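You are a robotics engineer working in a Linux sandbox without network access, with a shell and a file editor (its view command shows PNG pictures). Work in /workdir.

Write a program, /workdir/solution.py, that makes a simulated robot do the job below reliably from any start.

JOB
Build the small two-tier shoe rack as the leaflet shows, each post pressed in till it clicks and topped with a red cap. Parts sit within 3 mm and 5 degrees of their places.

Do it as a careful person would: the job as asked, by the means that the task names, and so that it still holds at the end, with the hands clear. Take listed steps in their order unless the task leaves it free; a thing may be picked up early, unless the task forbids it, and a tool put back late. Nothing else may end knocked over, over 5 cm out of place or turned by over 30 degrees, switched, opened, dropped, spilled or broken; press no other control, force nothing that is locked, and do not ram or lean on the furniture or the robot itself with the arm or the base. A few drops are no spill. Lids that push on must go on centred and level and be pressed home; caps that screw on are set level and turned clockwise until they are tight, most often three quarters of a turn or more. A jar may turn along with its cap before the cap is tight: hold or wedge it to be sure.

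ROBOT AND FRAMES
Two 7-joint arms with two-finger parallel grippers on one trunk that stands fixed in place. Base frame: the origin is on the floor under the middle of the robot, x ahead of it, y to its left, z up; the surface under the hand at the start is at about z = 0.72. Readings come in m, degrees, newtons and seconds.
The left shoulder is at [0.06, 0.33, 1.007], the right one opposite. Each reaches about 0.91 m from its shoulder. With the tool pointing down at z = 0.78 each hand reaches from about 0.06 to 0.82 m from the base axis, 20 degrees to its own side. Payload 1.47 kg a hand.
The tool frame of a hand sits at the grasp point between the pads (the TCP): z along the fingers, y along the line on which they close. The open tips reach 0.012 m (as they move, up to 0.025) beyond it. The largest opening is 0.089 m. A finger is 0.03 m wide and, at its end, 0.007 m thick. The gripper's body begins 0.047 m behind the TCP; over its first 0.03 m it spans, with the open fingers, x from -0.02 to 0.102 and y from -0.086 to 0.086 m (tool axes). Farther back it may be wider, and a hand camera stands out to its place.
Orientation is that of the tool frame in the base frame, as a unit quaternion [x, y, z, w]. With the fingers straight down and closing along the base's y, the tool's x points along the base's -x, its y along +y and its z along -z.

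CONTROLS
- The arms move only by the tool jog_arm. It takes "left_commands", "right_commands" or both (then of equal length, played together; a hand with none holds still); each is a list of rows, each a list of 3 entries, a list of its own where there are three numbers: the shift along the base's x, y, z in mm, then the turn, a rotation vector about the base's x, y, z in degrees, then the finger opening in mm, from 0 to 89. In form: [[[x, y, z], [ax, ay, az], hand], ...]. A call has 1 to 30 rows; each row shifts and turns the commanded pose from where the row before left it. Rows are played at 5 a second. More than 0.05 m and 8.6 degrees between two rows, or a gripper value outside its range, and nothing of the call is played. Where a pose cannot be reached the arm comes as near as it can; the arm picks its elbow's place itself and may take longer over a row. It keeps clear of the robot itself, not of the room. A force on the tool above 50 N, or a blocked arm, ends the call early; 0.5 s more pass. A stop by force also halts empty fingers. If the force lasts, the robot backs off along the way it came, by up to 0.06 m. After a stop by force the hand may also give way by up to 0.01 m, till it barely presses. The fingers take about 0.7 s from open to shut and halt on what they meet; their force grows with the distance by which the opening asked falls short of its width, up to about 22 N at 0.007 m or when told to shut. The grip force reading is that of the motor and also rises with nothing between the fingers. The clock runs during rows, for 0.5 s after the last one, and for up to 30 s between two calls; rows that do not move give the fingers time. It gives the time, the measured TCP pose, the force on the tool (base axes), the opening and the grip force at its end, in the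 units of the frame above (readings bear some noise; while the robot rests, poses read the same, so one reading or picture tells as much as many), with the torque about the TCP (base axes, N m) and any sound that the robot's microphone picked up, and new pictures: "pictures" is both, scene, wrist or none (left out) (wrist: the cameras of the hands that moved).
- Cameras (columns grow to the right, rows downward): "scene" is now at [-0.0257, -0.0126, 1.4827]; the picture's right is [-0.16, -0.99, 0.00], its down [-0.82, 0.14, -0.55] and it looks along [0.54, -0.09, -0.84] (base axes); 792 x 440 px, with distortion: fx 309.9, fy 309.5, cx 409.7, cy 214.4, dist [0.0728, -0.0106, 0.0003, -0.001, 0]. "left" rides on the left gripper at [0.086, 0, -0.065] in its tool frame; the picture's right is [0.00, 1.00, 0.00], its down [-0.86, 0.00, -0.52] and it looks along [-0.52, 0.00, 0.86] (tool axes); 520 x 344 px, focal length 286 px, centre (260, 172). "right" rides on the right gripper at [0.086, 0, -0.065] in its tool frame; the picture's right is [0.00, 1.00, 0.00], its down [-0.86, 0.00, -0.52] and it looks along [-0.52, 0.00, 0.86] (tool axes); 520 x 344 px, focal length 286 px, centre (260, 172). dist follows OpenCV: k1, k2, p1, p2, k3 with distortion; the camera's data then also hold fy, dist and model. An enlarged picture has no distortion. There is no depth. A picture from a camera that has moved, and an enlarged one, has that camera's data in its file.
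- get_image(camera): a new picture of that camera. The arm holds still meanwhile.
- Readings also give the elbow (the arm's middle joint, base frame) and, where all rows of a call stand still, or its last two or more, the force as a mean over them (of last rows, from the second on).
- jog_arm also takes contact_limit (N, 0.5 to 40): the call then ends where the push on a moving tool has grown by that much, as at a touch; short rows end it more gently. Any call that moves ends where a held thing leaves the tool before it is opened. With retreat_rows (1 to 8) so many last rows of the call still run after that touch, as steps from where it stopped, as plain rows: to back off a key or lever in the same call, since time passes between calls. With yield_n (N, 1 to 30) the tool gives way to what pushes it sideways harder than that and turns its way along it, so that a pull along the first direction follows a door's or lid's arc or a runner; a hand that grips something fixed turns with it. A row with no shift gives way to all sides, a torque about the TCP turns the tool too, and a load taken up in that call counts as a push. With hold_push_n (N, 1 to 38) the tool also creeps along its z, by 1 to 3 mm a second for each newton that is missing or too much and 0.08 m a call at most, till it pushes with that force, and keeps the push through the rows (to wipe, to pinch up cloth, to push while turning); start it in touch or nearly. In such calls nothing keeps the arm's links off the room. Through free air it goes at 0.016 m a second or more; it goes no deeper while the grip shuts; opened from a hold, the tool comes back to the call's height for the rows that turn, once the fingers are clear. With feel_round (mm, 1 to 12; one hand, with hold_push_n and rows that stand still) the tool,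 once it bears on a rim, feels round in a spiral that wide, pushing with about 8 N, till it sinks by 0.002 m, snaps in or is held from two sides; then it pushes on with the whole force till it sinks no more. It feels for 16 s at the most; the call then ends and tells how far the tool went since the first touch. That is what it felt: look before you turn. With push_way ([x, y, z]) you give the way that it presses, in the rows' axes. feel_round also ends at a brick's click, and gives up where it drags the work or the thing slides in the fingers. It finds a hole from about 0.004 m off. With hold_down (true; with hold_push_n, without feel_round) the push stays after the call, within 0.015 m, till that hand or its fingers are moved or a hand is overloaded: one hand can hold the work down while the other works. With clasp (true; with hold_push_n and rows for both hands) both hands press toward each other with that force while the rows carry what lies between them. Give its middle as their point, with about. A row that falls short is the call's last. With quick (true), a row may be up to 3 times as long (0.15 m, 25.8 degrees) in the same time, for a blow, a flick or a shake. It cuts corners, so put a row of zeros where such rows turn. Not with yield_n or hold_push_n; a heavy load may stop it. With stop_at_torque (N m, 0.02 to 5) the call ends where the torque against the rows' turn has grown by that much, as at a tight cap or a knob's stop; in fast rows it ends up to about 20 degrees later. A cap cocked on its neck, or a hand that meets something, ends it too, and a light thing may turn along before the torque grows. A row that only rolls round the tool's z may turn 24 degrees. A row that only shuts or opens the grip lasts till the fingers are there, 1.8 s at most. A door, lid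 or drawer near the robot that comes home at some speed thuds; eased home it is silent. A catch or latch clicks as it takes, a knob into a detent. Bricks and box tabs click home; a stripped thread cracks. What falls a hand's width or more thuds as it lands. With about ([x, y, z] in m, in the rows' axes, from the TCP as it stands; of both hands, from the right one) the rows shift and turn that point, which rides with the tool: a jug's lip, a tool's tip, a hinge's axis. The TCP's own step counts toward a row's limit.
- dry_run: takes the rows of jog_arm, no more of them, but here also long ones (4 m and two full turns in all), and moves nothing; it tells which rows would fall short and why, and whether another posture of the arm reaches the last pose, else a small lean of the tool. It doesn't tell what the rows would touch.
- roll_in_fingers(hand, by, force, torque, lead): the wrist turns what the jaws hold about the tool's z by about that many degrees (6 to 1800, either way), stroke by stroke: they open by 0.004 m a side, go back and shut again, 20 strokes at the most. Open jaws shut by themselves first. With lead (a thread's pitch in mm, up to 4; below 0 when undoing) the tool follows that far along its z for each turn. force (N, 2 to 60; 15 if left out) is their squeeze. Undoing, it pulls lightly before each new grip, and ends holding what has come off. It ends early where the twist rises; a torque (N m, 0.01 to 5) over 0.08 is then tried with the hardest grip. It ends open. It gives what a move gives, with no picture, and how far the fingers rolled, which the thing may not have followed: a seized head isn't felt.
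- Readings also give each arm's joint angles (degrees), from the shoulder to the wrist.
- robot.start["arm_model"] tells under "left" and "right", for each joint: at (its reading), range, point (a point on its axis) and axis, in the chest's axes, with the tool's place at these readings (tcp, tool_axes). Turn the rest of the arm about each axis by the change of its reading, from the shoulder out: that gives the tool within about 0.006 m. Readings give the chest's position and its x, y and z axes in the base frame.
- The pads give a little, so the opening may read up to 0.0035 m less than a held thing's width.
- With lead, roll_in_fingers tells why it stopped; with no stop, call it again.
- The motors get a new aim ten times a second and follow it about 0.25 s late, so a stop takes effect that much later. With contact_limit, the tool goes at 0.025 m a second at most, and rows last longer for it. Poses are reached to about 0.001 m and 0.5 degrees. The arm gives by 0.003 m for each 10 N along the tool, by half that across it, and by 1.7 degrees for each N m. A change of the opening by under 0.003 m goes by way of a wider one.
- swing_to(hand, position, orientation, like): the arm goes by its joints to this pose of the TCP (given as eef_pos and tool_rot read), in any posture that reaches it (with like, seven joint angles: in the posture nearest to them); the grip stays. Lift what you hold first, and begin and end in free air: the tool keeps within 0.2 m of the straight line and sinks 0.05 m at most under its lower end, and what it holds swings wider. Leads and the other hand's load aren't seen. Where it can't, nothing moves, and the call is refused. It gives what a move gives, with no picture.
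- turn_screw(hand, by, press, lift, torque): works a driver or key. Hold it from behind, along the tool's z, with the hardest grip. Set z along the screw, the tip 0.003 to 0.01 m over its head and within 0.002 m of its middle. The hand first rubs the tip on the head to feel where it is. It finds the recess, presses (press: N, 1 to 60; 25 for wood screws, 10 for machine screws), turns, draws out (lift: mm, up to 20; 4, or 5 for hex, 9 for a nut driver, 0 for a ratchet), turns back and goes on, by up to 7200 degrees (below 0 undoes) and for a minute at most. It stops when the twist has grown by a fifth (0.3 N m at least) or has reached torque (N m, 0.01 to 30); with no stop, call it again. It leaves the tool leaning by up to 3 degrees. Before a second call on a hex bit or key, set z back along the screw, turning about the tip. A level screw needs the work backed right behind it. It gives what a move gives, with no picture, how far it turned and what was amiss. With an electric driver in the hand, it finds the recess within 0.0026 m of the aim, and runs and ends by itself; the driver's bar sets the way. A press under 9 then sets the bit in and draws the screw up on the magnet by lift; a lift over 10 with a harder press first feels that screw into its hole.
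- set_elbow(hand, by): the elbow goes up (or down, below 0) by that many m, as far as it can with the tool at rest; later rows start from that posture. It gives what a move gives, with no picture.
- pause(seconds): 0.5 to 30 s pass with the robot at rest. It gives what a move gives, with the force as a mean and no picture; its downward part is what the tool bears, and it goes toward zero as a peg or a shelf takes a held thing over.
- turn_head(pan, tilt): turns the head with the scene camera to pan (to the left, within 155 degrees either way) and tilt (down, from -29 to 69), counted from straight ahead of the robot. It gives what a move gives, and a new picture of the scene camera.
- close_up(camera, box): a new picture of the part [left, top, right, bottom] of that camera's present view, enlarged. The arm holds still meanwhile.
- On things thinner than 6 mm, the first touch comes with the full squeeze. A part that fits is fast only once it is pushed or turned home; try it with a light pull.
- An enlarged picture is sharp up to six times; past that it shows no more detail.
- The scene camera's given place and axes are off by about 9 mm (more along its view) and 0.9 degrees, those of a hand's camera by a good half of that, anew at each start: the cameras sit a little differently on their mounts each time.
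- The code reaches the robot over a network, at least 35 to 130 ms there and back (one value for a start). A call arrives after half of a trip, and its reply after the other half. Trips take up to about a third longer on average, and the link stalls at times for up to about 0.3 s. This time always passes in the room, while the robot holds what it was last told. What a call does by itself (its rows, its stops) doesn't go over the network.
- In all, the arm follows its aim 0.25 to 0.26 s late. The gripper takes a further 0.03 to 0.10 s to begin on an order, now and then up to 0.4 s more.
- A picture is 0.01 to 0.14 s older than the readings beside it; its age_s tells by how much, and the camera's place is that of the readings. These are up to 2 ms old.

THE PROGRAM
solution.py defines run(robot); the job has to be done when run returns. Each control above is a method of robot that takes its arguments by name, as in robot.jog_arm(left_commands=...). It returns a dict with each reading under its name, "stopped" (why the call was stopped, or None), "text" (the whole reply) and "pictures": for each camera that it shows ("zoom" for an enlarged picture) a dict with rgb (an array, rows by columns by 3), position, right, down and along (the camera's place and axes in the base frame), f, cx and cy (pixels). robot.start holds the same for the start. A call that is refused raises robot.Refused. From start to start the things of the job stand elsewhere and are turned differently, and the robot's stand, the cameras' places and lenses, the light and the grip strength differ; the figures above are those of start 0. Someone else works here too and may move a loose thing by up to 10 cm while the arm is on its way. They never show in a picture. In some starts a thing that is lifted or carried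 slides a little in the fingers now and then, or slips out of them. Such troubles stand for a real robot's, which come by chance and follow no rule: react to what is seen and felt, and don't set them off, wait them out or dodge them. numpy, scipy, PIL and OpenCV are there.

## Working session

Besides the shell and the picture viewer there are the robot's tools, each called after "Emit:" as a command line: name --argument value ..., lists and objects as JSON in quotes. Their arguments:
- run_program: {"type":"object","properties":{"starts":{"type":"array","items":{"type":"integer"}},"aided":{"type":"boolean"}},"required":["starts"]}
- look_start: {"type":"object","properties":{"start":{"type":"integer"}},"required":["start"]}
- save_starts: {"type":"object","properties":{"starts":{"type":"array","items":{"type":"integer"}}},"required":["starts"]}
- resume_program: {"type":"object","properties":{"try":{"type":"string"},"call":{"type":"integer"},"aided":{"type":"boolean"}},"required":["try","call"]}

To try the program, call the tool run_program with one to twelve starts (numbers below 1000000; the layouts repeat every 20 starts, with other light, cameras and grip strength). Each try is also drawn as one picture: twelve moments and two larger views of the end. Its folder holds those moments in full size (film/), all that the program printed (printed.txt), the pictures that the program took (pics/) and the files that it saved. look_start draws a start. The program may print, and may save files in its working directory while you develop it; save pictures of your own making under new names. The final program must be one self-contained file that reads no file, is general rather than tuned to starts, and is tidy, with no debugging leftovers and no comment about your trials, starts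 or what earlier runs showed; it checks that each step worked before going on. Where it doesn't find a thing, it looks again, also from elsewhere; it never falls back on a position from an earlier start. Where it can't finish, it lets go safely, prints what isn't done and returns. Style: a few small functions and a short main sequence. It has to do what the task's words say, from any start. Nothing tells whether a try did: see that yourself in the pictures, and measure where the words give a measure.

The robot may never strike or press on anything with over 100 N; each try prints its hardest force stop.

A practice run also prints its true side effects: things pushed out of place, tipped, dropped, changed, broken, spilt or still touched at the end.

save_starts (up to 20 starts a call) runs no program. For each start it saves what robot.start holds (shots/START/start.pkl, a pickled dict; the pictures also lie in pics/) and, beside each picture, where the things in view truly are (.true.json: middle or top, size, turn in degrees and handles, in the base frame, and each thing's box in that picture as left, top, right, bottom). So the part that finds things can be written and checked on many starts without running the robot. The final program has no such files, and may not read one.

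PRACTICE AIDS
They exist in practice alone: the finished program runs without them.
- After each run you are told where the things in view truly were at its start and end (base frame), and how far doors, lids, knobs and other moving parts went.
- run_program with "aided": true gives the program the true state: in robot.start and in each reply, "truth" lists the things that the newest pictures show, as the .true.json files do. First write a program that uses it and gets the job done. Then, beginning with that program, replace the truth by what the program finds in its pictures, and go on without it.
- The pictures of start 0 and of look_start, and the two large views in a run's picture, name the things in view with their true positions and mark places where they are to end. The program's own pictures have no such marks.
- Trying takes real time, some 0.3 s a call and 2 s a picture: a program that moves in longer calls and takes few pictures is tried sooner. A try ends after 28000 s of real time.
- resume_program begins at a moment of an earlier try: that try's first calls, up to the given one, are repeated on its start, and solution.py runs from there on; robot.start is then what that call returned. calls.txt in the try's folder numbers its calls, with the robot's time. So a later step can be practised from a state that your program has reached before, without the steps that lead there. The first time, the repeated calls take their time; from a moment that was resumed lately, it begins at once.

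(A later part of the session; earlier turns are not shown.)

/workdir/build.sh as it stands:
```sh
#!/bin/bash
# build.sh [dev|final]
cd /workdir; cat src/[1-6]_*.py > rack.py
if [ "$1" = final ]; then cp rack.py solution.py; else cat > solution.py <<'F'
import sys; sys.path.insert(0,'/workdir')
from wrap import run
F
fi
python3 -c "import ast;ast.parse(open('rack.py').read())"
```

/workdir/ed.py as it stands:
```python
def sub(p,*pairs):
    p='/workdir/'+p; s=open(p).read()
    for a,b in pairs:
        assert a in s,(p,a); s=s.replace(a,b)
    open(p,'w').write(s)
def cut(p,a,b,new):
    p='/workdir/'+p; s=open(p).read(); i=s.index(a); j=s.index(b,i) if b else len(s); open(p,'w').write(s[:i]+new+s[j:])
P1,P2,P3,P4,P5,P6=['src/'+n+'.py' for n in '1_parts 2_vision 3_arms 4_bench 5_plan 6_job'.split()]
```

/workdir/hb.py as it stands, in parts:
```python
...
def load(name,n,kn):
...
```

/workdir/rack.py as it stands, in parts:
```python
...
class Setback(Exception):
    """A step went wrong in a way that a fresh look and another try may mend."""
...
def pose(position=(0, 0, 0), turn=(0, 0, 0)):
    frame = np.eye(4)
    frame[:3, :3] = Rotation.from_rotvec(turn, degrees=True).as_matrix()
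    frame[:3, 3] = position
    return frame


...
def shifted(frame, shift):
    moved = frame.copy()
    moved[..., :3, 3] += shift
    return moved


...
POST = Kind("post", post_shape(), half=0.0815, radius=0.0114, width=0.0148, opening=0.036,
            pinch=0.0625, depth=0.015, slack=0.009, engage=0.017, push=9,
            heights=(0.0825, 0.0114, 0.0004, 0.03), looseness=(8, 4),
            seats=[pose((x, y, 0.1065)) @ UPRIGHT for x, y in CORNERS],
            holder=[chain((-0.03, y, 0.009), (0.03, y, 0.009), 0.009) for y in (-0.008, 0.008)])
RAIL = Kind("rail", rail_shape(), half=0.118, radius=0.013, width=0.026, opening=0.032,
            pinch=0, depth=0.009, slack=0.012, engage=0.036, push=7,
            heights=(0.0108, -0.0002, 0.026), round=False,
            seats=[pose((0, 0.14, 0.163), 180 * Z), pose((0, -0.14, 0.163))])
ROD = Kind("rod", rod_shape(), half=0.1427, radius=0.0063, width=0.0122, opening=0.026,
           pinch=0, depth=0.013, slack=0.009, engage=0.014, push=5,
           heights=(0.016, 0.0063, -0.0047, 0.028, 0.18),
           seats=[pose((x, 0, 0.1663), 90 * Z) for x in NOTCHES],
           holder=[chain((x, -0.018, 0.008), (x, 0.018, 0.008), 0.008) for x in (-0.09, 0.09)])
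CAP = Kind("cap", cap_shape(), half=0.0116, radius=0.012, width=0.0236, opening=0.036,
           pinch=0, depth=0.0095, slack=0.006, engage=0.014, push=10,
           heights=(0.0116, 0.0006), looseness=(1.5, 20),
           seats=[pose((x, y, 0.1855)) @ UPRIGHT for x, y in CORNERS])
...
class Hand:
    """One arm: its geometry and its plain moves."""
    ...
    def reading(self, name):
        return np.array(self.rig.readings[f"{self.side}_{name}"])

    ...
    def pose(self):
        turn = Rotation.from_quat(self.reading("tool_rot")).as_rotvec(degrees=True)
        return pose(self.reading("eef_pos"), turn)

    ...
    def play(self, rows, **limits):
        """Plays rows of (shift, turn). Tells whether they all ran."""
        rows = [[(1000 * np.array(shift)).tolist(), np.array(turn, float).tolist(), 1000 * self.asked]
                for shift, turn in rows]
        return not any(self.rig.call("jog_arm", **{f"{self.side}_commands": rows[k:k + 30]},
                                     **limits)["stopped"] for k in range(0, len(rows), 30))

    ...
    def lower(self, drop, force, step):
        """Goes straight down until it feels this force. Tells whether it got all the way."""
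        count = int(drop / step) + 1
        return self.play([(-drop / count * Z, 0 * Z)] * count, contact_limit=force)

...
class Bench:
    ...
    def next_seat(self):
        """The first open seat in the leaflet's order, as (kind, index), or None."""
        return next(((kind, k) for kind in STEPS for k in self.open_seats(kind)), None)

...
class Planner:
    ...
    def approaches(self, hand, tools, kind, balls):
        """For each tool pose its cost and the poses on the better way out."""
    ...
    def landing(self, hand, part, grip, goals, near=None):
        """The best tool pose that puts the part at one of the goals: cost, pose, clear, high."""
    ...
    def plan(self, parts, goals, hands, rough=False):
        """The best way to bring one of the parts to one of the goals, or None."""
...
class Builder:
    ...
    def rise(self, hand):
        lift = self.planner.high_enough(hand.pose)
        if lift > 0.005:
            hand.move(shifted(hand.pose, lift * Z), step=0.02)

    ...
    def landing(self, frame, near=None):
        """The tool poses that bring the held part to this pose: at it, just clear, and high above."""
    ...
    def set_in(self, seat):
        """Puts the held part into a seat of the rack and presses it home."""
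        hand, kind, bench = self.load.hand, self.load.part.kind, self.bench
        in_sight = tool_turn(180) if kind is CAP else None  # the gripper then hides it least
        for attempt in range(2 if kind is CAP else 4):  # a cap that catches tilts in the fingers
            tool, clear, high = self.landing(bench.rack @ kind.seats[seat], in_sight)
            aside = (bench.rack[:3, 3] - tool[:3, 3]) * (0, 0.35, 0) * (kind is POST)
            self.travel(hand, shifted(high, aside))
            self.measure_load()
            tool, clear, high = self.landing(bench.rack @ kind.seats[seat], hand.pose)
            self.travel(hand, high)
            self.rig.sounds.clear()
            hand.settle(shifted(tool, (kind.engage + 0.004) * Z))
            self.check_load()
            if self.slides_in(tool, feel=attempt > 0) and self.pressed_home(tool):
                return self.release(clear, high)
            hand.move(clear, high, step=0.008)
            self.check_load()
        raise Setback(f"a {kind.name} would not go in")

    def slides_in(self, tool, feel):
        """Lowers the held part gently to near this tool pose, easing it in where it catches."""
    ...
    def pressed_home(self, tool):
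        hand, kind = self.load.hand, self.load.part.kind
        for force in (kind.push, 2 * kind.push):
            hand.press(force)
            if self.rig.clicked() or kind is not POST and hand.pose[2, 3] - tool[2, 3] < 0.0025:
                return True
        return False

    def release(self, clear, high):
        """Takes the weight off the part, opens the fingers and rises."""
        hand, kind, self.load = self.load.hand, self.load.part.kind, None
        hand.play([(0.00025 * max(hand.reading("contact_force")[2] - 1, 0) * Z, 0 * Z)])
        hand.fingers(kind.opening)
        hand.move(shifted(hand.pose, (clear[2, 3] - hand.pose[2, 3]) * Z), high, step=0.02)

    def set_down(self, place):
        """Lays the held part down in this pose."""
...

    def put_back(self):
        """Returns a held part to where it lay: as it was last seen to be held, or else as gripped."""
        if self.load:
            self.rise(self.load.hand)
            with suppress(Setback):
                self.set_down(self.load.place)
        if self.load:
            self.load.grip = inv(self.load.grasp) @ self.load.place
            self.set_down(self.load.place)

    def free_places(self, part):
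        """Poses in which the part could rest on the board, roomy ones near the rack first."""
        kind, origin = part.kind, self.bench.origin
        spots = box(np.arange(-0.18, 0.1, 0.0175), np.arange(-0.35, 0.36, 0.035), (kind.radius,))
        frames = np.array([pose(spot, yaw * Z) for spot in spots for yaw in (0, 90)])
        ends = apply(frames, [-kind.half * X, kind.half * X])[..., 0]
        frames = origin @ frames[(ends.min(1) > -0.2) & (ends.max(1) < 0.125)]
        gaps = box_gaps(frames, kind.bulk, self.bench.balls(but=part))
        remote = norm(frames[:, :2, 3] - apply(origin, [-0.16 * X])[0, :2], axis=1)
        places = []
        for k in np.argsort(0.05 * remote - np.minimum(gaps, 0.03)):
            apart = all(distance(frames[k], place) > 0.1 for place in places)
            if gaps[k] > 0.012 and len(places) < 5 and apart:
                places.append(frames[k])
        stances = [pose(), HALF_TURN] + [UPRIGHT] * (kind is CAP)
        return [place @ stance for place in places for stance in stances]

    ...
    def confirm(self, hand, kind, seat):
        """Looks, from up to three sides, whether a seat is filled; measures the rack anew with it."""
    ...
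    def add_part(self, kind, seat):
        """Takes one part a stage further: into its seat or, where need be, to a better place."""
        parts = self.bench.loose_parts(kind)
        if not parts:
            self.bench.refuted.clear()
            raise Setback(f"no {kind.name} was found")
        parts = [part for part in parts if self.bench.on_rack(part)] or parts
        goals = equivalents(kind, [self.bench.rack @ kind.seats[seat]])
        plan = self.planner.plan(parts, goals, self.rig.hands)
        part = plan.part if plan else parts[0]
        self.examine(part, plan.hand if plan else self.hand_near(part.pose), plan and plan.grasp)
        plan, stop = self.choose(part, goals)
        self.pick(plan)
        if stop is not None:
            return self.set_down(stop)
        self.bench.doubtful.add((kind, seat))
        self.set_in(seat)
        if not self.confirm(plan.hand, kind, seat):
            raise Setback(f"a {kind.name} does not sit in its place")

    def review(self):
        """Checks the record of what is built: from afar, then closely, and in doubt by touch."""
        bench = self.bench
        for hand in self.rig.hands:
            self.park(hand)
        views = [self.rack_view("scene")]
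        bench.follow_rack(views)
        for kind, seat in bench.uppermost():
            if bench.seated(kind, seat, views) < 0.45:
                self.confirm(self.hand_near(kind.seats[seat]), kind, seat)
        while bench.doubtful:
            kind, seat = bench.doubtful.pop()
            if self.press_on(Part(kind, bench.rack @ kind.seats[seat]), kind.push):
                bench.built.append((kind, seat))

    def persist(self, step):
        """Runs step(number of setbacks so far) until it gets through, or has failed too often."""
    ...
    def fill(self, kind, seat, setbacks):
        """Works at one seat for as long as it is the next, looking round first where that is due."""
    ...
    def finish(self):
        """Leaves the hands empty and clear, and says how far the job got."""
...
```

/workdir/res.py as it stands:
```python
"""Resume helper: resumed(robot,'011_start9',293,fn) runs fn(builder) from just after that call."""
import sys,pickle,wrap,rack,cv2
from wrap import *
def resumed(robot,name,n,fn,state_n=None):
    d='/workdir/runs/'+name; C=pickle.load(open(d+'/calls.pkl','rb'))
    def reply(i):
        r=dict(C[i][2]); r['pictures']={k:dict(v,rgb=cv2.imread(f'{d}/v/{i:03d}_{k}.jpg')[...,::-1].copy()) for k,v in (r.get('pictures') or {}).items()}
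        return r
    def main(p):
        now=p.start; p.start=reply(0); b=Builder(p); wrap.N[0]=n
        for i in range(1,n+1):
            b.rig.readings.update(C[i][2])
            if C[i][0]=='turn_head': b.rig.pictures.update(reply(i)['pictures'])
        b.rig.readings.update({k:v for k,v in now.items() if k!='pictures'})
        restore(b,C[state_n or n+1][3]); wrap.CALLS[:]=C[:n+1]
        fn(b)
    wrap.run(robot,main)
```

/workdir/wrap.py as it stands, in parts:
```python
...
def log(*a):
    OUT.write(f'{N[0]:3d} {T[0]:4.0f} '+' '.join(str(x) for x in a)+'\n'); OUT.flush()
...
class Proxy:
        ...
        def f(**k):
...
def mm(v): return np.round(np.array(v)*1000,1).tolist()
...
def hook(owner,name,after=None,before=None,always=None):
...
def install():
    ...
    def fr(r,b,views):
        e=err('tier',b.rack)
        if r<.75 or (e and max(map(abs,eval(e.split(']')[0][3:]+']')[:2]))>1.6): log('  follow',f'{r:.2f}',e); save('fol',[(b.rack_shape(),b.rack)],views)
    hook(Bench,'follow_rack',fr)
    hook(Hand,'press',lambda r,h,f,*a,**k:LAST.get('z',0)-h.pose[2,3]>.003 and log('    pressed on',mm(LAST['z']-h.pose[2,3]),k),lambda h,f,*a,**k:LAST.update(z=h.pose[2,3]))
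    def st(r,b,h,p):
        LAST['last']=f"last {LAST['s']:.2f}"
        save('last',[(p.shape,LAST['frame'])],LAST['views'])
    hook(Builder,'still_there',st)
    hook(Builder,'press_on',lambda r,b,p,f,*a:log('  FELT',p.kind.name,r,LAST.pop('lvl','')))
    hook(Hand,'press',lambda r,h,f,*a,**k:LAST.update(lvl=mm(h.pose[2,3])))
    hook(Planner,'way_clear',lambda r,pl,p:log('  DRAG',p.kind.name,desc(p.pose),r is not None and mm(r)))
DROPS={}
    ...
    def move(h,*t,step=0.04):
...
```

```bash
cd /workdir && cat > t30.py <<'E'
import pickle,glob,numpy as np,collections,re
W=collections.defaultdict(list)
for d in sorted(glob.glob('runs/031_*')):
    try: C=pickle.load(open(d+'/calls.pkl','rb'))
    except Exception: continue
    for c in C:
        if c[0]=='jog_arm' and c[3] and c[3]['load'] and c[2]:
            s=c[3]['load'][2]
            if c[2][s+'_eef_pos'][2]>0.965 and 'hold_push_n' not in c[1] and 'contact_limit' not in c[1]: W[c[3]['load'][0]].append(c[2][s+'_contact_force'][2])
for k,v in W.items(): print(k,len(v),np.round(np.percentile(v,[1,10,50,90,99]),2))
# cap statistics
for d in sorted(glob.glob('runs/031_*'))+sorted(glob.glob('runs/025_*')):
    try: L=open(d+'/log.txt').read().split('PICK ')
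    except Exception: continue
    out=[]
    for b in L:
        if b.startswith('cap'):
            h=re.search(r'held .*?(yaw\S+ tilt\S+)',b); f=re.search(r'set \w+ (\[.*?\]) F(\[.*?\])',b)
            out.append(f"{b.split()[1]}{b.split()[2][0]} {h and h.group(1).split()[1][4:]} {'T' if 'touch 94' in b or 'touch 95' in b else '-'} {f and f.group(2).replace(' ','')}")
    print(d[5:],' | '.join(out))
E
python3 t30.py
```

```text
post 144 [-1.3  -0.9  -0.2   0.4   1.06]
rail 74 [-1.35 -1.1  -0.6  -0.1   0.4 ]
rod 144 [-1.5  -1.1  -0.4   0.3   0.66]
cap 145 [-1.1  -0.6   0.    0.7   1.16]
031_start106 0l -0 - [-2.0,1.7,8.8] | 1r 1 T [-2.3,-0.9,8.8] | 2r 12 - [-3.0,-1.7,10.4] | 3l -24 T [0.2,2.2,9.7]
031_start107 0l 0 - [-3.8,0.7,9.0] | 1r -0 - [-0.7,-0.1,9.0] | 2r 0 - [-3.3,-3.0,10.2] | 3l -24 - [-2.2,3.2,7.2]
031_start108 0l -0 T [-5.8,0.7,11.0] | 1l 0 - [-2.4,3.7,10.0] | 2l 0 T [-1.1,1.3,8.7] | 3r 0 - [-1.3,-3.1,9.8]
031_start109 0l 13 - [-3.7,-1.3,9.5] | 1l 0 - [-3.8,1.9,8.7] | 2r None - None | 2r 12 - [-1.6,-1.1,10.2] | 3r -24 - [-2.6,-1.6,9.8]
031_start110 0l 0 T [-6.1,2.0,9.9] | 1l -0 T [-0.2,0.1,9.4] | 2r 0 - [-1.4,-1.0,9.4] | 3r -24 - [-2.4,-1.5,9.6]
031_start111 0l 0 T [-3.5,-1.4,11.9] | 1l -0 - [-4.2,3.3,8.8] | 2r -11 T [-3.1,-4.5,9.7] | 3r -12 T [-7.3,-3.0,19.8]
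031_start112 0l 0 - [-4.4,-0.9,9.3] | 1l 0 - [-5.3,3.6,10.2] | 2r -12 T None | 2r 13 - [-2.1,-2.0,9.9]
031_start113 0l 12 - [0.1,0.4,10.3] | 1l -1 T [-3.5,4.0,10.7] | 2r None - None | 2r 12 - [-1.8,-0.3,8.2]
031_start114 0l 0 - [-5.0,0.9,9.3] | 1r 0 - [0.8,-1.7,9.9] | 2r -12 - [-3.4,-1.5,9.6] | 3l -23 T [-2.0,3.7,9.7]
031_start115 0l 0 T [-1.9,3.4,9.5] | 1l -0 T [-2.2,-0.4,10.0] | 2l -0 T [-2.4,2.7,8.7] | 3l -24 - [-5.5,2.7,7.5]
031_start116 0l 0 - [-4.7,0.4,8.8] | 1l None - None | 1l 0 - [-3.6,-0.5,8.2] | 2r 0 - [-2.6,-1.1,9.6] | 3r -0 - [-4.0,-3.0,9.5]
031_start117 0l 0 - [-1.5,-2.2,9.5] | 1r -0 - [-0.5,-1.2,8.9] | 2r -12 T [-0.7,-0.9,10.4] | 3r -24 T [-2.6,-2.7,10.8]
025_start80 0l 0 - [-3.6,3.1,9.9] | 1r -0 - [-2.1,-3.0,11.0] | 2r -12 - [-0.5,-0.7,8.8] | 3l None - None | 3r -24 - [-3.4,-2.6,12.1]
025_start81 0l 0 T [-3.8,0.4,9.6] | 1l 13 - [-1.8,0.4,9.1] | 2r -0 - [-3.2,0.9,10.5] | 3l -0 - [-1.7,0.8,9.4]
025_start82 0l 0 - [-3.2,2.1,11.7] | 1r -12 T [-3.9,-1.6,10.4] | 2r -12 - [-2.8,-0.1,9.3] | 3r -24 T [-2.9,1.0,10.3]
025_start83 0l 0 - [-3.0,0.7,10.6] | 1r -12 - [-0.9,-3.0,9.3] | 2r -0 - [-2.0,0.0,10.9] | 3r -24 - [-3.4,-2.0,10.5]
025_start86 0l -0 - [-2.3,0.8,9.9] | 1r 0 T [-1.5,-4.4,10.0] | 2r 13 - [-4.8,-1.4,11.2] | 3r -24 - [-0.5,-1.5,8.2]
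025_start87 
025_start88 0l -0 T [-2.9,1.3,11.0] | 1l 0 T [-4.2,1.5,9.3] | 2l 0 T [-2.1,2.8,8.4] | 3r -0 - [-3.6,-1.5,9.8]
025_start89 0l 12 - [-4.3,0.9,9.1] | 1l -0 T [-4.0,0.8,9.3] | 2r 12 - [0.0,0.2,10.2] | 3r -12 - [-3.4,-0.1,10.8]
025_start90 0l 0 - [-3.9,1.0,9.4] | 1l 0 - [-1.3,0.3,8.9] | 2r 0 T [-4.0,-4.7,9.8] | 3r -24 - [-2.3,-1.0,9.9]
025_start91 0l 0 - [-5.6,3.2,19.6] | 1l -0 - [-2.7,2.8,10.6] | 2r -12 - [-1.1,-0.2,10.7] | 3r -12 - [-5.4,1.2,10.8]
025_start92 0l -0 T [-0.3,1.6,10.2] | 1l 0 - [-0.7,3.4,7.8] | 2r -12 T [-3.9,-2.3,10.3] | 3l -12 T [-3.2,2.3,11.0]
025_start98 0l -0 - None | 0l 1 - [-1.3,-1.5,9.9] | 1r -0 T [-1.4,-1.9,8.4] | 2r 0 T [-2.4,-2.8,8.8] | 3l -24 - [-1.8,1.2,9.5]
```

```bash
cd /workdir && cat > e.py <<'E'
from ed import *
sub(P6,
('''        """Puts the held part into a seat of the rack and presses it home."""
''','''        """Puts the held part into a seat of the rack. Tells whether it went all the way home."""
'''),
('''            if self.slides_in(tool, feel=attempt > 0) and self.pressed_home(tool):
                return self.release(clear, high)
            hand.move(clear, high, step=0.008)
''','''            home = self.slides_in(tool, feel=attempt > 0) and self.pressed_home(tool)
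            if home or not self.comes_free(clear):
                self.release(clear, high)
                return home
            hand.move(high, step=0.008)
'''),
('''    def release(self, clear, high):
''','''    def comes_free(self, clear):
        """Lifts the held part bit by bit. Where it has jammed, the rack is let down again."""
        hand = self.load.hand
        for _ in range(int((clear[2, 3] - hand.pose[2, 3]) / 0.008) + 1):
            hand.play([(0.004 * Z, 0 * Z)] * 2 + [(0 * Z, 0 * Z)] * 3)
            if hand.reading("mean force")[2] < -2.5:
                hand.lower(0.03, force=6, step=0.002)
                return False
        return True

    def release(self, clear, high):
'''),
('''        self.set_in(seat)
        if not self.confirm(plan.hand, kind, seat):
''','''        if not (self.set_in(seat) and self.confirm(plan.hand, kind, seat)):
'''),
('''bench.rack @ kind.seats[seat]), kind.push):''','''bench.rack @ kind.seats[seat]), 1.5 * kind.push):'''),
)
cut(P6,'    def put_back(self):','    def free_places','''    def put_back(self):
        """Lays a held part back as it lay; a cap, which may topple and roll, away from the edge."""
        load = self.load
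        if not load:
            return
        self.rise(load.hand)
        spots = self.free_places(load.part)[::3] if load.part.kind is CAP else []
        for spot in spots + [load.place]:
            with suppress(Setback):
                return self.set_down(shifted(load.place, (spot - load.place)[:3, 3] * (1, 1, 0)))
            if not self.load:
                return
        load.grip = inv(load.grasp) @ load.place  # as it was gripped, if not as it was last seen
        self.set_down(load.place)

''')
sub(P6,('''        frames = origin @ frames[(ends.min(1) > -0.2) & (ends.max(1) < 0.125)]
''','''        frames = origin @ frames[(ends.min(1) > (-0.12 if kind is CAP else -0.2)) & (ends.max(1) < 0.125)]
'''))
sub('wrap.py',("    hook(Builder,'still_there',st)\n","    hook(Builder,'still_there',st)\n    hook(Builder,'comes_free',lambda r,b,c:log('  free',r,b.load.hand.reading('mean force'),mm(b.load.hand.pose[2,3])))\n"))
E
python3 e.py && ./build.sh dev && awk 'length>104' src/*.py; cat > solution.py <<'E'
import sys; sys.path.insert(0,'/workdir')
from res import *
def main(b):
    b.bench.doubtful.add((CAP,2))
    tool,clear,high=b.landing(b.bench.rack@CAP.seats[2],b.load.hand.pose)
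    b.load.part.pose=b.load.hand.pose@b.load.grip
    if not b.comes_free(clear): b.release(clear,high)
    b.persist(lambda n:b.fill(CAP,2,n+1))
    b.persist(partial(b.fill,CAP,3))
    b.persist(lambda _:b.review())
    b.finish()
def run(robot): resumed(robot,'031_start112',490,main)
E
sed -n 488,493p runs/031_start112/calls.txt | cut -c1-200
```

```text
            costs = np.array([np.maximum(*(self.approaches(hand, shifted(tools, way), shut.kind, balls)[0]
        """Presses and slides the shut fingertips on a part's top. Tells whether it was at that height."""
        frames = origin @ frames[(ends.min(1) > (-0.12 if kind is CAP else -0.2)) & (ends.max(1) < 0.125)]
488 731.1 s jog_arm
489 732.9 s jog_arm
490 734.7 s jog_arm
491 736.5 s jog_arm
492 738.2 s jog_arm
493 738.4 s close_up
```

Emit:
resume_program --try "031_start112" --call 490

```text
start 112: the program ran to its end; ended at 845 s after 28 calls; force stops 0; side effects: none; picture: runs/032_start112/film.png
truly, at the start (base frame, m): notched rail middle [0.41, -0.19, 0.742], turned -90.0 degrees; notched rail middle [0.41, -0.255, 0.742], turned 90.0 degrees; steel rod middle [0.39, 0.236, 0.747], turned 0.0 degrees; steel rod middle [0.39, 0.286, 0.747], turned 0.0 degrees; steel rod middle [0.39, 0.336, 0.747], turned 0.0 degrees; steel rod middle [0.39, 0.386, 0.747], turned 0.0 degrees; red end cap middle [0.242, -0.125, 0.742], turned 27.0 degrees; red end cap middle [0.237, 0.025, 0.742], turned -14.0 degrees; red end cap middle [0.227, -0.209, 0.742], turned 111.0 degrees; red end cap middle [0.224, -0.022, 0.742], turned -10.0 degrees; round post middle [0.29, -0.325, 0.813], turned -90.0 degrees; round post middle [0.36, -0.325, 0.813], turned -90.0 degrees; round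 post middle [0.43, -0.325, 0.813], turned -90.0 degrees; round post middle [0.5, -0.325, 0.813], turned -90.0 degrees; lower tier middle [0.42, 0.02, 0.752], turned -90.0 degrees; shoe rack work board middle [0.39, 0.02, 0.734], turned -90.0 degrees
truly, at the end (base frame, m): notched rail middle [0.355, -0.171, 0.742], turned -94.0 degrees; notched rail middle [0.41, -0.255, 0.742], turned 90.0 degrees; steel rod middle [0.355, 0.021, 0.762], turned -90.0 degrees; steel rod middle [0.484, 0.021, 0.762], turned -90.0 degrees; steel rod middle [0.47, 0.022, 0.762], turned -90.0 degrees; steel rod middle [0.428, 0.022, 0.762], turned -91.0 degrees; red end cap middle [0.242, -0.125, 0.742], turned 27.0 degrees; red end cap middle [0.525, 0.162, 0.916], turned 62.0 degrees; red end cap middle [0.31, 0.021, 0.742], turned -77.0 degrees; red end cap middle [0.315, 0.161, 0.916], turned 65.0 degrees; round post middle [0.315, 0.161, 0.838], turned -44.0 degrees; round post middle [0.315, -0.119, 0.838], turned -29.0 degrees; round post middle [0.525, 0.161, 0.838], turned -120.0 degrees; round post middle [0.525, -0.119, 0.838], turned -29.0 degrees; yellow duster middle [0.535, -0.548, 0.74], its own corners [[0.58, -0.452, 0.73], [0.55, -0.538, 0.72], [0.507, -0.64, 0.729], [0.526, -0.658, 0.747]], 19% lying open
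Trying again: the rack is not to be seen.
Trying again: the rack is not to be seen.
Trying again: the rack is not to be seen.
Trying again: the rack is not to be seen.
Trying again: the rack is not to be seen.
Trying again: the rack is not to be seen.
Trying again: the rack is not to be seen.
Trying again: the rack is not to be seen.
Trying again: the rack is not to be seen.
Trying again: the rack is not to be seen.
Trying again: the rack is not to be seen.
Trying again: the rack is not to be seen.
CRASH
```

```bash
cd /workdir && cat > e.py <<'E'
from ed import *
sub(P6,('''        frames = origin @ frames[(ends.min(1) > (-0.12 if kind is CAP else -0.2)) & (ends.max(1) < 0.125)]
''','''        front = -0.12 if kind is CAP else -0.2
        frames = origin @ frames[(ends.min(1) > front) & (ends.max(1) < 0.125)]
'''),
('''"""Presses and slides the shut fingertips on a part's top. Tells whether it was at that height."""''','''"""Presses, and slides, the shut fingertips on a part. Tells whether it lay at that height."""'''))
sub(P5,('''            costs = np.array([np.maximum(*(self.approaches(hand, shifted(tools, way), shut.kind, balls)[0]
                                           for way in (0 * Z, shift))) for hand in hands])
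''','''            costs = np.max([[self.approaches(hand, shifted(tools, way), shut.kind, balls)[0]
                             for hand in hands] for way in (0 * Z, shift)], axis=0)
'''))
E
python3 e.py && ./build.sh dev && awk 'length>104' src/*.py; cat > harness3.py <<'E'
import sys; sys.path.insert(0,'/workdir')
import wrap
from wrap import *
rng=np.random.default_rng()
def main(p):
    ml=Builder.measure_load
    seen={}
    def measure(b):
        ml(b)
        key=b.bench.next_seat(); seen[key]=seen.get(key,0)+1
        if seen[key]==1:
            k=b.load.part.kind; a=rng.uniform(0,2*np.pi); r={POST:.002,RAIL:.002,ROD:.0015,CAP:.0022}[k]
            d=r*np.array([np.cos(a),np.sin(a),0]); t=rng.uniform(-5,5) if k is CAP else 0
            tool=b.load.hand.pose; f=shifted(tool@b.load.grip,d)
            c=f[:3,3].copy(); f=shifted(pose(turn=t*tool[:3,1])@shifted(f,-c),c)
            b.load.grip=inv(tool)@f; log('  ERR',mm(d),round(t,1))
    Builder.measure_load=measure
    rack.run(p)
def run(robot): wrap.run(robot,main)
E
cp harness3.py solution.py
```

```text
(no output)
```

Emit:
run_program --starts '[112,111,108,115]'

```text
start 112: the program ran to its end; ended at 783 s after 514 calls; force stops 0; side effects: none; picture: runs/033_start112/film.png
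truly, at the start (base frame, m): notched rail middle [0.41, -0.19, 0.742], turned -90.0 degrees; notched rail middle [0.41, -0.255, 0.742], turned 90.0 degrees; steel rod middle [0.39, 0.236, 0.747], turned 0.0 degrees; steel rod middle [0.39, 0.286, 0.747], turned 0.0 degrees; steel rod middle [0.39, 0.336, 0.747], turned 0.0 degrees; steel rod middle [0.39, 0.386, 0.747], turned 0.0 degrees; red end cap middle [0.242, -0.125, 0.742], turned 27.0 degrees; red end cap middle [0.237, 0.025, 0.742], turned -14.0 degrees; red end cap middle [0.227, -0.209, 0.742], turned 111.0 degrees; red end cap middle [0.224, -0.022, 0.742], turned -10.0 degrees; round post middle [0.29, -0.325, 0.813], turned -90.0 degrees; round post middle [0.36, -0.325, 0.813], turned -90.0 degrees; round post middle [0.43, -0.325, 0.813], turned -90.0 degrees; round post middle [0.5, -0.325, 0.813], turned -90.0 degrees; lower tier middle [0.42, 0.02, 0.752], turned -90.0 degrees; shoe rack work board middle [0.39, 0.02, 0.734], turned -90.0 degrees
truly, at the end (base frame, m): notched rail middle [0.418, 0.16, 0.894], turned -90.0 degrees; notched rail middle [0.419, -0.12, 0.894], turned 90.0 degrees; steel rod middle [0.352, 0.019, 0.898], turned -90.0 degrees; steel rod middle [0.484, 0.02, 0.898], turned -90.0 degrees; steel rod middle [0.441, 0.02, 0.898], turned -90.0 degrees; steel rod middle [0.396, 0.021, 0.898], turned -90.0 degrees; red end cap middle [0.313, -0.12, 0.917], turned 147.0 degrees; red end cap middle [0.523, 0.16, 0.917], turned 62.0 degrees; red end cap middle [0.524, -0.119, 0.917], turned 98.0 degrees; red end cap middle [0.313, 0.16, 0.917], turned 66.0 degrees; round post middle [0.313, 0.16, 0.838], turned -29.0 degrees; round post middle [0.314, -0.12, 0.838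], turned -30.0 degrees; round post middle [0.523, 0.16, 0.838], turned -45.0 degrees; round post middle [0.524, -0.12, 0.838], turned -44.0 degrees; yellow duster middle [0.535, -0.548, 0.74], its own corners [[0.58, -0.452, 0.73], [0.55, -0.538, 0.72], [0.507, -0.64, 0.729], [0.526, -0.658, 0.747]], 19% lying open
The shoe rack is built.

start 111: the program ran to its end; ended at 809 s after 555 calls; force stops 0; side effects: none; picture: runs/033_start111/film.png
truly, at the start (base frame, m): notched rail middle [0.41, -0.19, 0.742], turned -90.0 degrees; notched rail middle [0.474, -0.241, 0.742], turned -91.0 degrees; steel rod middle [0.39, 0.236, 0.747], turned 0.0 degrees; steel rod middle [0.39, 0.286, 0.747], turned 0.0 degrees; steel rod middle [0.39, 0.336, 0.747], turned 0.0 degrees; steel rod middle [0.39, 0.386, 0.747], turned 0.0 degrees; red end cap middle [0.258, 0.067, 0.742], turned 104.0 degrees; red end cap middle [0.248, 0.179, 0.742], turned 24.0 degrees; red end cap middle [0.228, 0.12, 0.742], turned -168.0 degrees; red end cap middle [0.237, -0.198, 0.742], turned 144.0 degrees; round post middle [0.29, -0.325, 0.813], turned -90.0 degrees; round post middle [0.36, -0.325, 0.813], turned -90.0 degrees; round post middle [0.43, -0.325, 0.813], turned -90.0 degrees; round post middle [0.5, -0.325, 0.813], turned -90.0 degrees; lower tier middle [0.42, 0.02, 0.752], turned -90.0 degrees; shoe rack work board middle [0.39, 0.02, 0.734], turned -90.0 degrees
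truly, at the end (base frame, m): notched rail middle [0.419, -0.119, 0.894], turned 91.0 degrees; notched rail middle [0.417, 0.161, 0.894], turned -90.0 degrees; steel rod middle [0.352, 0.02, 0.898], turned -90.0 degrees; steel rod middle [0.484, 0.023, 0.898], turned -90.0 degrees; steel rod middle [0.44, 0.021, 0.898], turned -90.0 degrees; steel rod middle [0.396, 0.02, 0.897], turned -90.0 degrees; red end cap middle [0.522, 0.162, 0.917], turned 165.0 degrees; red end cap middle [0.314, -0.12, 0.917], turned -103.0 degrees; red end cap middle [0.312, 0.161, 0.917], turned -47.0 degrees; red end cap middle [0.524, -0.118, 0.917], turned 160.0 degrees; round post middle [0.312, 0.16, 0.838], turned -14.0 degrees; round post middle [0.314, -0.12, 0.838], turned -29.0 degrees; round post middle [0.522, 0.162, 0.838], turned -44.0 degrees; round post middle [0.524, -0.118, 0.838], turned -89.0 degrees; yellow duster middle [0.535, -0.548, 0.74], its own corners [[0.58, -0.452, 0.73], [0.55, -0.538, 0.72], [0.507, -0.64, 0.729], [0.526, -0.658, 0.747]], 19% lying open
The shoe rack is built.

start 108: the program ran to its end; ended at 783 s after 527 calls; force stops 0; side effects: none; picture: runs/033_start108/film.png
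truly, at the start (base frame, m): notched rail middle [0.41, -0.14, 0.742], turned -90.0 degrees; notched rail middle [0.41, -0.205, 0.742], turned 90.0 degrees; steel rod middle [0.39, 0.286, 0.747], turned 0.0 degrees; steel rod middle [0.39, 0.336, 0.747], turned 0.0 degrees; steel rod middle [0.39, 0.386, 0.747], turned 0.0 degrees; steel rod middle [0.39, 0.436, 0.747], turned 0.0 degrees; red end cap middle [0.227, 0.155, 0.742], turned -1.0 degrees; red end cap middle [0.252, 0.061, 0.742], turned 152.0 degrees; red end cap middle [0.251, 0.006, 0.742], turned -5.0 degrees; red end cap middle [0.298, -0.319, 0.742], turned 162.0 degrees; round post middle [0.29, -0.275, 0.813], turned -90.0 degrees; round post middle [0.36, -0.275, 0.813], turned -90.0 degrees; round post middle [0.43, -0.275, 0.813], turned -90.0 degrees; round post middle [0.5, -0.275, 0.813], turned -90.0 degrees; lower tier middle [0.42, 0.07, 0.752], turned -90.0 degrees; shoe rack work board middle [0.39, 0.07, 0.734], turned -90.0 degrees
truly, at the end (base frame, m): notched rail middle [0.421, 0.21, 0.894], turned -90.0 degrees; notched rail middle [0.42, -0.07, 0.894], turned 90.0 degrees; steel rod middle [0.355, 0.069, 0.897], turned -90.0 degrees; steel rod middle [0.486, 0.071, 0.897], turned -90.0 degrees; steel rod middle [0.442, 0.071, 0.897], turned -90.0 degrees; steel rod middle [0.399, 0.071, 0.898], turned -90.0 degrees; red end cap middle [0.525, -0.07, 0.917], turned 43.0 degrees; red end cap middle [0.526, 0.21, 0.917], turned -149.0 degrees; red end cap middle [0.316, 0.21, 0.917], turned 83.0 degrees; red end cap middle [0.316, -0.069, 0.917], turned 72.0 degrees; round post middle [0.316, 0.21, 0.838], turned -90.0 degrees; round post middle [0.526, 0.21, 0.838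], turned -76.0 degrees; round post middle [0.315, -0.069, 0.838], turned -90.0 degrees; round post middle [0.525, -0.07, 0.838], turned -105.0 degrees; yellow duster middle [0.535, -0.498, 0.74], its own corners [[0.58, -0.402, 0.73], [0.55, -0.488, 0.72], [0.507, -0.59, 0.729], [0.526, -0.608, 0.747]], 19% lying open
The shoe rack is built.

start 115: the program ran to its end; ended at 826 s after 548 calls; force stops 0; side effects: none; picture: runs/033_start115/film.png
truly, at the start (base frame, m): notched rail middle [0.46, -0.09, 0.742], turned -90.0 degrees; notched rail middle [0.46, -0.155, 0.742], turned 90.0 degrees; steel rod middle [0.44, 0.336, 0.747], turned 0.0 degrees; steel rod middle [0.44, 0.386, 0.747], turned 0.0 degrees; steel rod middle [0.44, 0.436, 0.747], turned 0.0 degrees; steel rod middle [0.44, 0.486, 0.747], turned 0.0 degrees; red end cap middle [0.288, 0.295, 0.742], turned -60.0 degrees; red end cap middle [0.282, 0.2, 0.742], turned 0.0 degrees; red end cap middle [0.346, 0.303, 0.742], turned -95.0 degrees; red end cap middle [0.28, -0.155, 0.742], turned -102.0 degrees; round post middle [0.34, -0.225, 0.813], turned -90.0 degrees; round post middle [0.41, -0.225, 0.813], turned -90.0 degrees; round post middle [0.48, -0.225, 0.813], turned -90.0 degrees; round post middle [0.55, -0.225, 0.813], turned -90.0 degrees; lower tier middle [0.47, 0.12, 0.752], turned -90.0 degrees; shoe rack work board middle [0.44, 0.12, 0.734], turned -90.0 degrees
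truly, at the end (base frame, m): notched rail middle [0.47, 0.261, 0.894], turned -91.0 degrees; notched rail middle [0.466, -0.02, 0.894], turned 89.0 degrees; steel rod middle [0.402, 0.122, 0.897], turned -91.0 degrees; steel rod middle [0.534, 0.119, 0.898], turned -91.0 degrees; steel rod middle [0.49, 0.121, 0.898], turned -91.0 degrees; steel rod middle [0.446, 0.121, 0.898], turned -91.0 degrees; red end cap middle [0.571, -0.021, 0.917], turned -1.0 degrees; red end cap middle [0.574, 0.259, 0.917], turned 44.0 degrees; red end cap middle [0.361, -0.019, 0.917], turned 165.0 degrees; red end cap middle [0.364, 0.261, 0.917], turned -45.0 degrees; round post middle [0.364, 0.262, 0.838], turned -64.0 degrees; round post middle [0.574, 0.259, 0.838], turned -16.0 degrees; round post middle [0.361, -0.018, 0.838], turned -88.0 degrees
Trying again: a rail is not in the fingers.
The shoe rack is built.
```

```bash
cd /workdir; for s in 112 111 108 115; do echo == $s; grep -E "ERR|touch|pressed|free|FELT|SETBACK|set " runs/033_start$s/log.txt | cut -c1-110 | awk '{$2="";print}' | sed "s/{'slide': array//; s/conf.*//; s/, */,/g" | tr '\n' '|' | sed 's/| *[0-9]* *ERR/\nERR/g' | grep -E "pressed|free|FELT|SETB" | cut -c1-330; done
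```

```text
== 112
ERR [0.7,1.9,0.0] 0|192  touch 943.3 5|195  pressed on 15.3 {}|196  pressed on 15.0 {}|203  set True [0.6,0.9,-0.4] F[-2.9,-1.2,6.4] 
ERR [-0.6,-1.9,0.0] 0|228  touch 942.6 5|230  pressed on 4.0 ([-0.0008,-0.002 ,0. ])}|231  pressed on 17.9 {}|232  pressed on 11.8 {}|239  set True [-0.3,-1.7,-0.6] F[-1.4,-2.2,8.1] 
ERR [-1.9,1.0,0.0] -3.5|395  touch 944.6 8|398  pressed on 7.4 {}|399  pressed on 4.1 {}|405  set True [-1.2,-0.5,-0.2] F[-2.4,2.4,9.5] 
ERR [1.5,1.7,0.0] -1.4|430  touch 942.3 8|433  pressed on 10.9 {}|440  set True [-0.3,0.9,0.2] F[1.0,4.4,9.2] 
ERR [1.2,-1.8,0.0] 2.0|466  touch 945.8 8|468  pressed on 6.2 ([-0.0012,-0.0016,0. ])}|469  pressed on 6.1 {}|476  set True [0.6,-2.0,0.4] F[-2.4,-1.5,9.2] 
== 111
58  ERR [1.2,1.6,0.0] 0|64  touch 925.9 7|71  free True [-0.19 -0.04 -0.14] 933.4|90  set True [0.3,0.3,0.3] F[-1.9,-4.8,8.9] 
ERR [-0.3,-2.0,0.0] 0|148  touch 925.3 7|149  pressed on 15.4 {}|156  set True [1.0,-0.8,0.9] F[-3.6,-3.9,8.9] 
ERR [1.9,-0.5,0.0] 0|254  touch 943.9 5|255  pressed on 6.3 {}|256  pressed on 18.9 {}|257  pressed on 9.0 {}|264  set True [-0.3,-0.9,-0.0] F[-0.8,0.5,7.1] 
ERR [-1.4,0.5,0.0] 0|324  touch 916.5 3|325  pressed on 7.8 {}|332  set True [-0.5,-0.2,-0.1] F[-4.3,2.2,4.3] 
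ERR [-1.9,-1.1,0.0] -1.8|526  touch 945.8 8|527  pressed on 3.2 {}|533  free True [-0.11 -0.2 0.16] 952.9|542  touch 938.3 9|547  pressed on 5.2 {}|553  set True [-0.1,-0.4,0.5] F[-4.4,-1.8,13.9] |
== 108
ERR [-0.8,1.8,0.0] 0|130  touch 925.7 7|137  free True [-0.21 -0.13 -0.16] 934.3|156  set True [-0.1,0.6,-1.1] F[-0.7,0.7,6.7] 
ERR [-2.0,-0.1,0.0] 0|218  touch 942.7 5|220  pressed on 3.3 ([-0.002 ,0.00016,0. ])}|221  pressed on 17.9 {}|222  pressed on 12.1 {}|229  set True [-1.1,0.4,-0.3] F[-1.4,0.8,7.1] 
ERR [-2.0,-0.0,0.0] 0|253  touch 942.4 5|255  pressed on 5.3 ([-0.001 ,0.00016,0. ])}|256  pressed on 18.3 {}|257  pressed on 9.7 {}|264  set True [-1.0,-0.0,-1.2] F[-2.7,-1.9,5.9] 
ERR [-1.5,1.6,0.0] 4.8|451  touch 941.6 8|452  pressed on 5.1 {}|453  pressed on 5.0 {}|459  set True [-0.5,0.8,0.8] F[-4.4,3.6,9.0] 
ERR [-0.0,2.2,0.0] -2.6|482  touch 942.9 8|484  pressed on 8.4 ([-0.0008 ,0.00136,0. ])}|491  set True [0.2,1.9,0.4] F[0.1,3.3,11.1] 
ERR [-2.0,0.9,0.0] -2.1|517  touch 942.6 8|518  pressed on 6.2 {}|519  pressed on 6.0 {}|525  set True [-0.8,0.9,-1.1] F[-4.2,-3.1,10.6] |
== 115
ERR [0.3,-2.0,0.0] 0|200  touch 942.3 5|201  pressed on 15.4 {}|202  pressed on 17.1 {}|209  set True [1.2,-0.4,-0.4] F[-0.3,-1.7,5.6] |226  SETBACK a rail is not in the fingers
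ERR [0.0,-2.0,0.0] 0|256  touch 943.4 5|258  pressed on 5.5 ([ 0.00024,-0.00168,0. ])}|259  pressed on 18.7 {}|260  pressed on 10.1 {}|267  set True [-0.1,-1.4,-1.1] F[0.4,-1.5,6.0] 
ERR [-1.9,-1.0,0.0] -0.6|431  touch 943.5 8|434  pressed on 10.8 {}|441  set True [-0.9,0.4,0.6] F[-4.0,-0.1,11.0] 
ERR [1.9,1.1,0.0] -2.8|466  touch 940.8 8|468  pressed on 9.6 ([-0.00032,0.00132,0. ])}|475  set True [0.7,1.0,2.3] F[-2.2,1.5,9.4] 
ERR [-1.1,1.9,0.0] -3.3|530  touch 949.0 8|533  pressed on 4.2 {}|535  pressed on 7.6 {}|541  set True [-0.2,2.0,-3.1] F[-3.6,3.0,12.3] |547  set |
```

```bash
cd /workdir && cat harness.py; cat lg.sh; ls runs | sed 's/_start.*//' | uniq -c | tr '\n' ' '; echo; for f in runs/0{21,23,25,27,31,33}_*/printed.txt; do n=$(grep -c "not in the fingers" $f); [ $n -gt 0 ] && echo "$f $(grep 'not in the fingers' $f | tr '\n' ' ' | sed 's/Trying again: //g; s/ is not in the fingers//g') => $(tail -1 $f)"; done
```

```text
import sys,os; sys.path.insert(0,'/workdir')
import wrap,numpy as np
from wrap import run
s=int(os.getcwd().split('start')[-1]); rng=np.random.default_rng(s)
PH=[(2,.6),(2,1.0),(3,.15),(3,.3),(3,.3),(3,.5),(3,.75),(3,1.0)]
for k,n,c in ((('post',5,2),('rail',2,1),('cap',4,1)) if s%2==0 else (('rail',2,1),('rod',5,2),('cap',5,2))):
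    wrap.DROPS[k]=[(int(i)+1,PH[rng.integers(len(PH))]) for i in rng.choice(n,c,replace=False)]
#!/bin/bash
# lg.sh run [all]: the log without the routine lines
cd /workdir; python3 - "$@" <<'F'
import sys,re,glob
for d in sorted(glob.glob('runs/'+sys.argv[1]+'*' if '_' not in sys.argv[1] else 'runs/'+sys.argv[1])):
    print('==',d); L=open(d+'/log.txt').read().split('\n'); out=[]
    lo,hi=(int(sys.argv[2]),int(sys.argv[3])) if len(sys.argv)>3 else (0,-1)
    for l in L:
        if not l.strip(): continue
        try: n=int(l.split()[0])
        except ValueError: out.append(l); continue
        full=lo<=n<=hi
        if hi>0 and not full: continue
        if re.search(r'survey \w+ missing',l) or re.search(r'review$',l): continue
        if not full:
            e=re.search(r'err\[([^]]*)\]',l); e=max(abs(float(x)) for x in e.group(1).split(',')) if e else 0
            f=lambda k:float(re.search(k+r' ([0-9.]+)',l).group(1)) if re.search(k+r' ([0-9.]+)',l) else 1
            if 'PICK' in l and e<1.5 and f('look')>.7 and 'via' not in l: last=l; continue
            if 'picked' in l and f('last')>.6: continue
            if ' held ' in l and 'slid [' in l and e<1.7 and max(float(x) for x in l.split('held')[1].split('slid')[0].split())>.7 and max(abs(float(x)) for x in re.search(r'slid \[([^]]*)\]',l).group(1).split(','))<2.5: continue
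            if ' set ' in l and e<2 and f('conf')>.65 and max(abs(float(x)) for x in re.search(r'rack \[([^]]*)\]',l).group(1).split(','))<3: continue
            if '  short' in l and max(abs(float(x)) for x in re.search(r'\[([^]]*)\]',l).group(1).split(','))<8: continue
            if 'survey' in l and n<42 or ' cal ' in l and e<1 and f('cal')>.8: continue
        out.append(re.sub(r' J\[.*','',l) if '  short' not in l else l)
    print('\n'.join(re.sub(r'\s+',' ',x.replace(', ',','))[:150] for x in out[:int(sys.argv[4]) if len(sys.argv)>4 else 45]))
F
      1 002       1 003       1 004       1 005       1 006       1 007       1 008       3 009       4 010       4 011       1 012       1 013       1 014       4 015      12 016      10 017       3 018       1 019       1 020       8 021       1 022      10 023      12 024      12 025       1 026      12 027       3 028       1 029       2 030      12 031       1 032       4 033 
runs/021_start40/printed.txt a post.  => Not fitted: 1 post(s), 2 rail(s), 4 rod(s), 4 cap(s)
runs/021_start41/printed.txt a post.  => Not fitted: 1 post(s), 2 rail(s), 4 rod(s), 4 cap(s)
runs/021_start43/printed.txt a post. a rail. a rod. a cap.  => The shoe rack is built.
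runs/021_start46/printed.txt a post.  => Not fitted: 1 post(s), 2 rail(s), 4 rod(s), 4 cap(s)
runs/021_start48/printed.txt a post.  => Not fitted: 1 post(s), 2 rail(s), 4 rod(s), 4 cap(s)
runs/021_start49/printed.txt a post. a rail. a rod. a cap.  => The shoe rack is built.
runs/021_start52/printed.txt a post. a rail. a rod. a cap.  => The shoe rack is built.
runs/021_start57/printed.txt a post. a rail. a rod. a rod.  => Not fitted: 1 rod(s), 4 cap(s)
runs/023_start60/printed.txt a post. a post.  => Not fitted: 1 post(s), 2 rail(s), 4 rod(s), 4 cap(s)
runs/023_start61/printed.txt a rail. a rod.  => Not fitted: 2 rod(s), 4 cap(s)
runs/023_start62/printed.txt a post. a post.  => Not fitted: 1 post(s), 2 rail(s), 4 rod(s), 4 cap(s)
runs/023_start63/printed.txt a rail. a rod. a rod. a cap. a cap.  => The shoe rack is built.
runs/023_start64/printed.txt a post.  => Not fitted: 2 post(s), 2 rail(s), 4 rod(s), 4 cap(s)
runs/023_start65/printed.txt a rail. a rod.  => Not fitted: 1 rod(s), 4 cap(s)
runs/023_start66/printed.txt a post. a post. a rail.  => The shoe rack is built.
runs/023_start67/printed.txt a rail. a rod. a rod. a rod. a rod. a rod. a rod. a rod. a rod. Stopped: a rod.  => Not fitted: 1 rod(s), 4 cap(s)
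runs/023_start68/printed.txt a post. a post. a rail. a rail. a cap.  => Not fitted: 1 cap(s)
runs/023_start69/printed.txt a rail. a rail. a rail. a rod. a rod.  => Not fitted: 2 rod(s), 4 cap(s)
runs/025_start90/printed.txt a rail.  => The shoe rack is built.
runs/025_start98/printed.txt a rail.  => The shoe rack is built.
runs/031_start113/printed.txt a cap.  => Not fitted: 1 cap(s)
runs/033_start115/printed.txt a rail.  => The shoe rack is built.
```

```bash
cd /workdir && cat > harness4.py <<'E'
import sys,os; sys.path.insert(0,'/workdir')
import wrap,numpy as np
from wrap import *
s=int(os.getcwd().split('start')[-1]); rng=np.random.default_rng(s+1000)
PH=[(2,.3),(2,.6),(2,1.0),(3,.15),(3,.3),(3,.5),(3,.75),(3,1.0)]
for k,n in ((('post',4),('rod',4)),(('rail',2),('rod',4)),(('post',4),('rail',2)))[s%3]:
    wrap.DROPS[k]=[(int(rng.integers(n))+1,PH[rng.integers(len(PH))])]
wrap.DROPS['cap']=[(5,PH[rng.integers(len(PH))])]
def main(p):
    ml,si,rd=Builder.measure_load,Builder.slides_in,Hand.reading
    done=set(); fake=[0]
    def measure(b):
        ml(b); key=b.bench.next_seat()
        if key==(CAP,1) and key not in done:
            done.add(key); raise Setback('TEST put back')
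    def slides(b,tool,feel):
        key=b.bench.next_seat(); h=b.load.hand
        if key==(CAP,0) and key not in done:
            done.add(key); h.lower(.012,force=8,step=.001); log('  TEST stuck',mm(h.pose[2,3]-tool[2,3])); fake[0]=h.pose[2,3]-tool[2,3]<.0075; return False
        return si(b,tool,feel)
    def reading(h,name):
        if name=='mean force' and fake[0]: fake[0]=0; return np.array([0,0,-5.])
        return rd(h,name)
    Builder.measure_load,Builder.slides_in,Hand.reading=measure,slides,reading
    rack.run(p)
def run(robot): wrap.run(robot,main)
E
cp harness4.py solution.py
```

```text
(no output)
```

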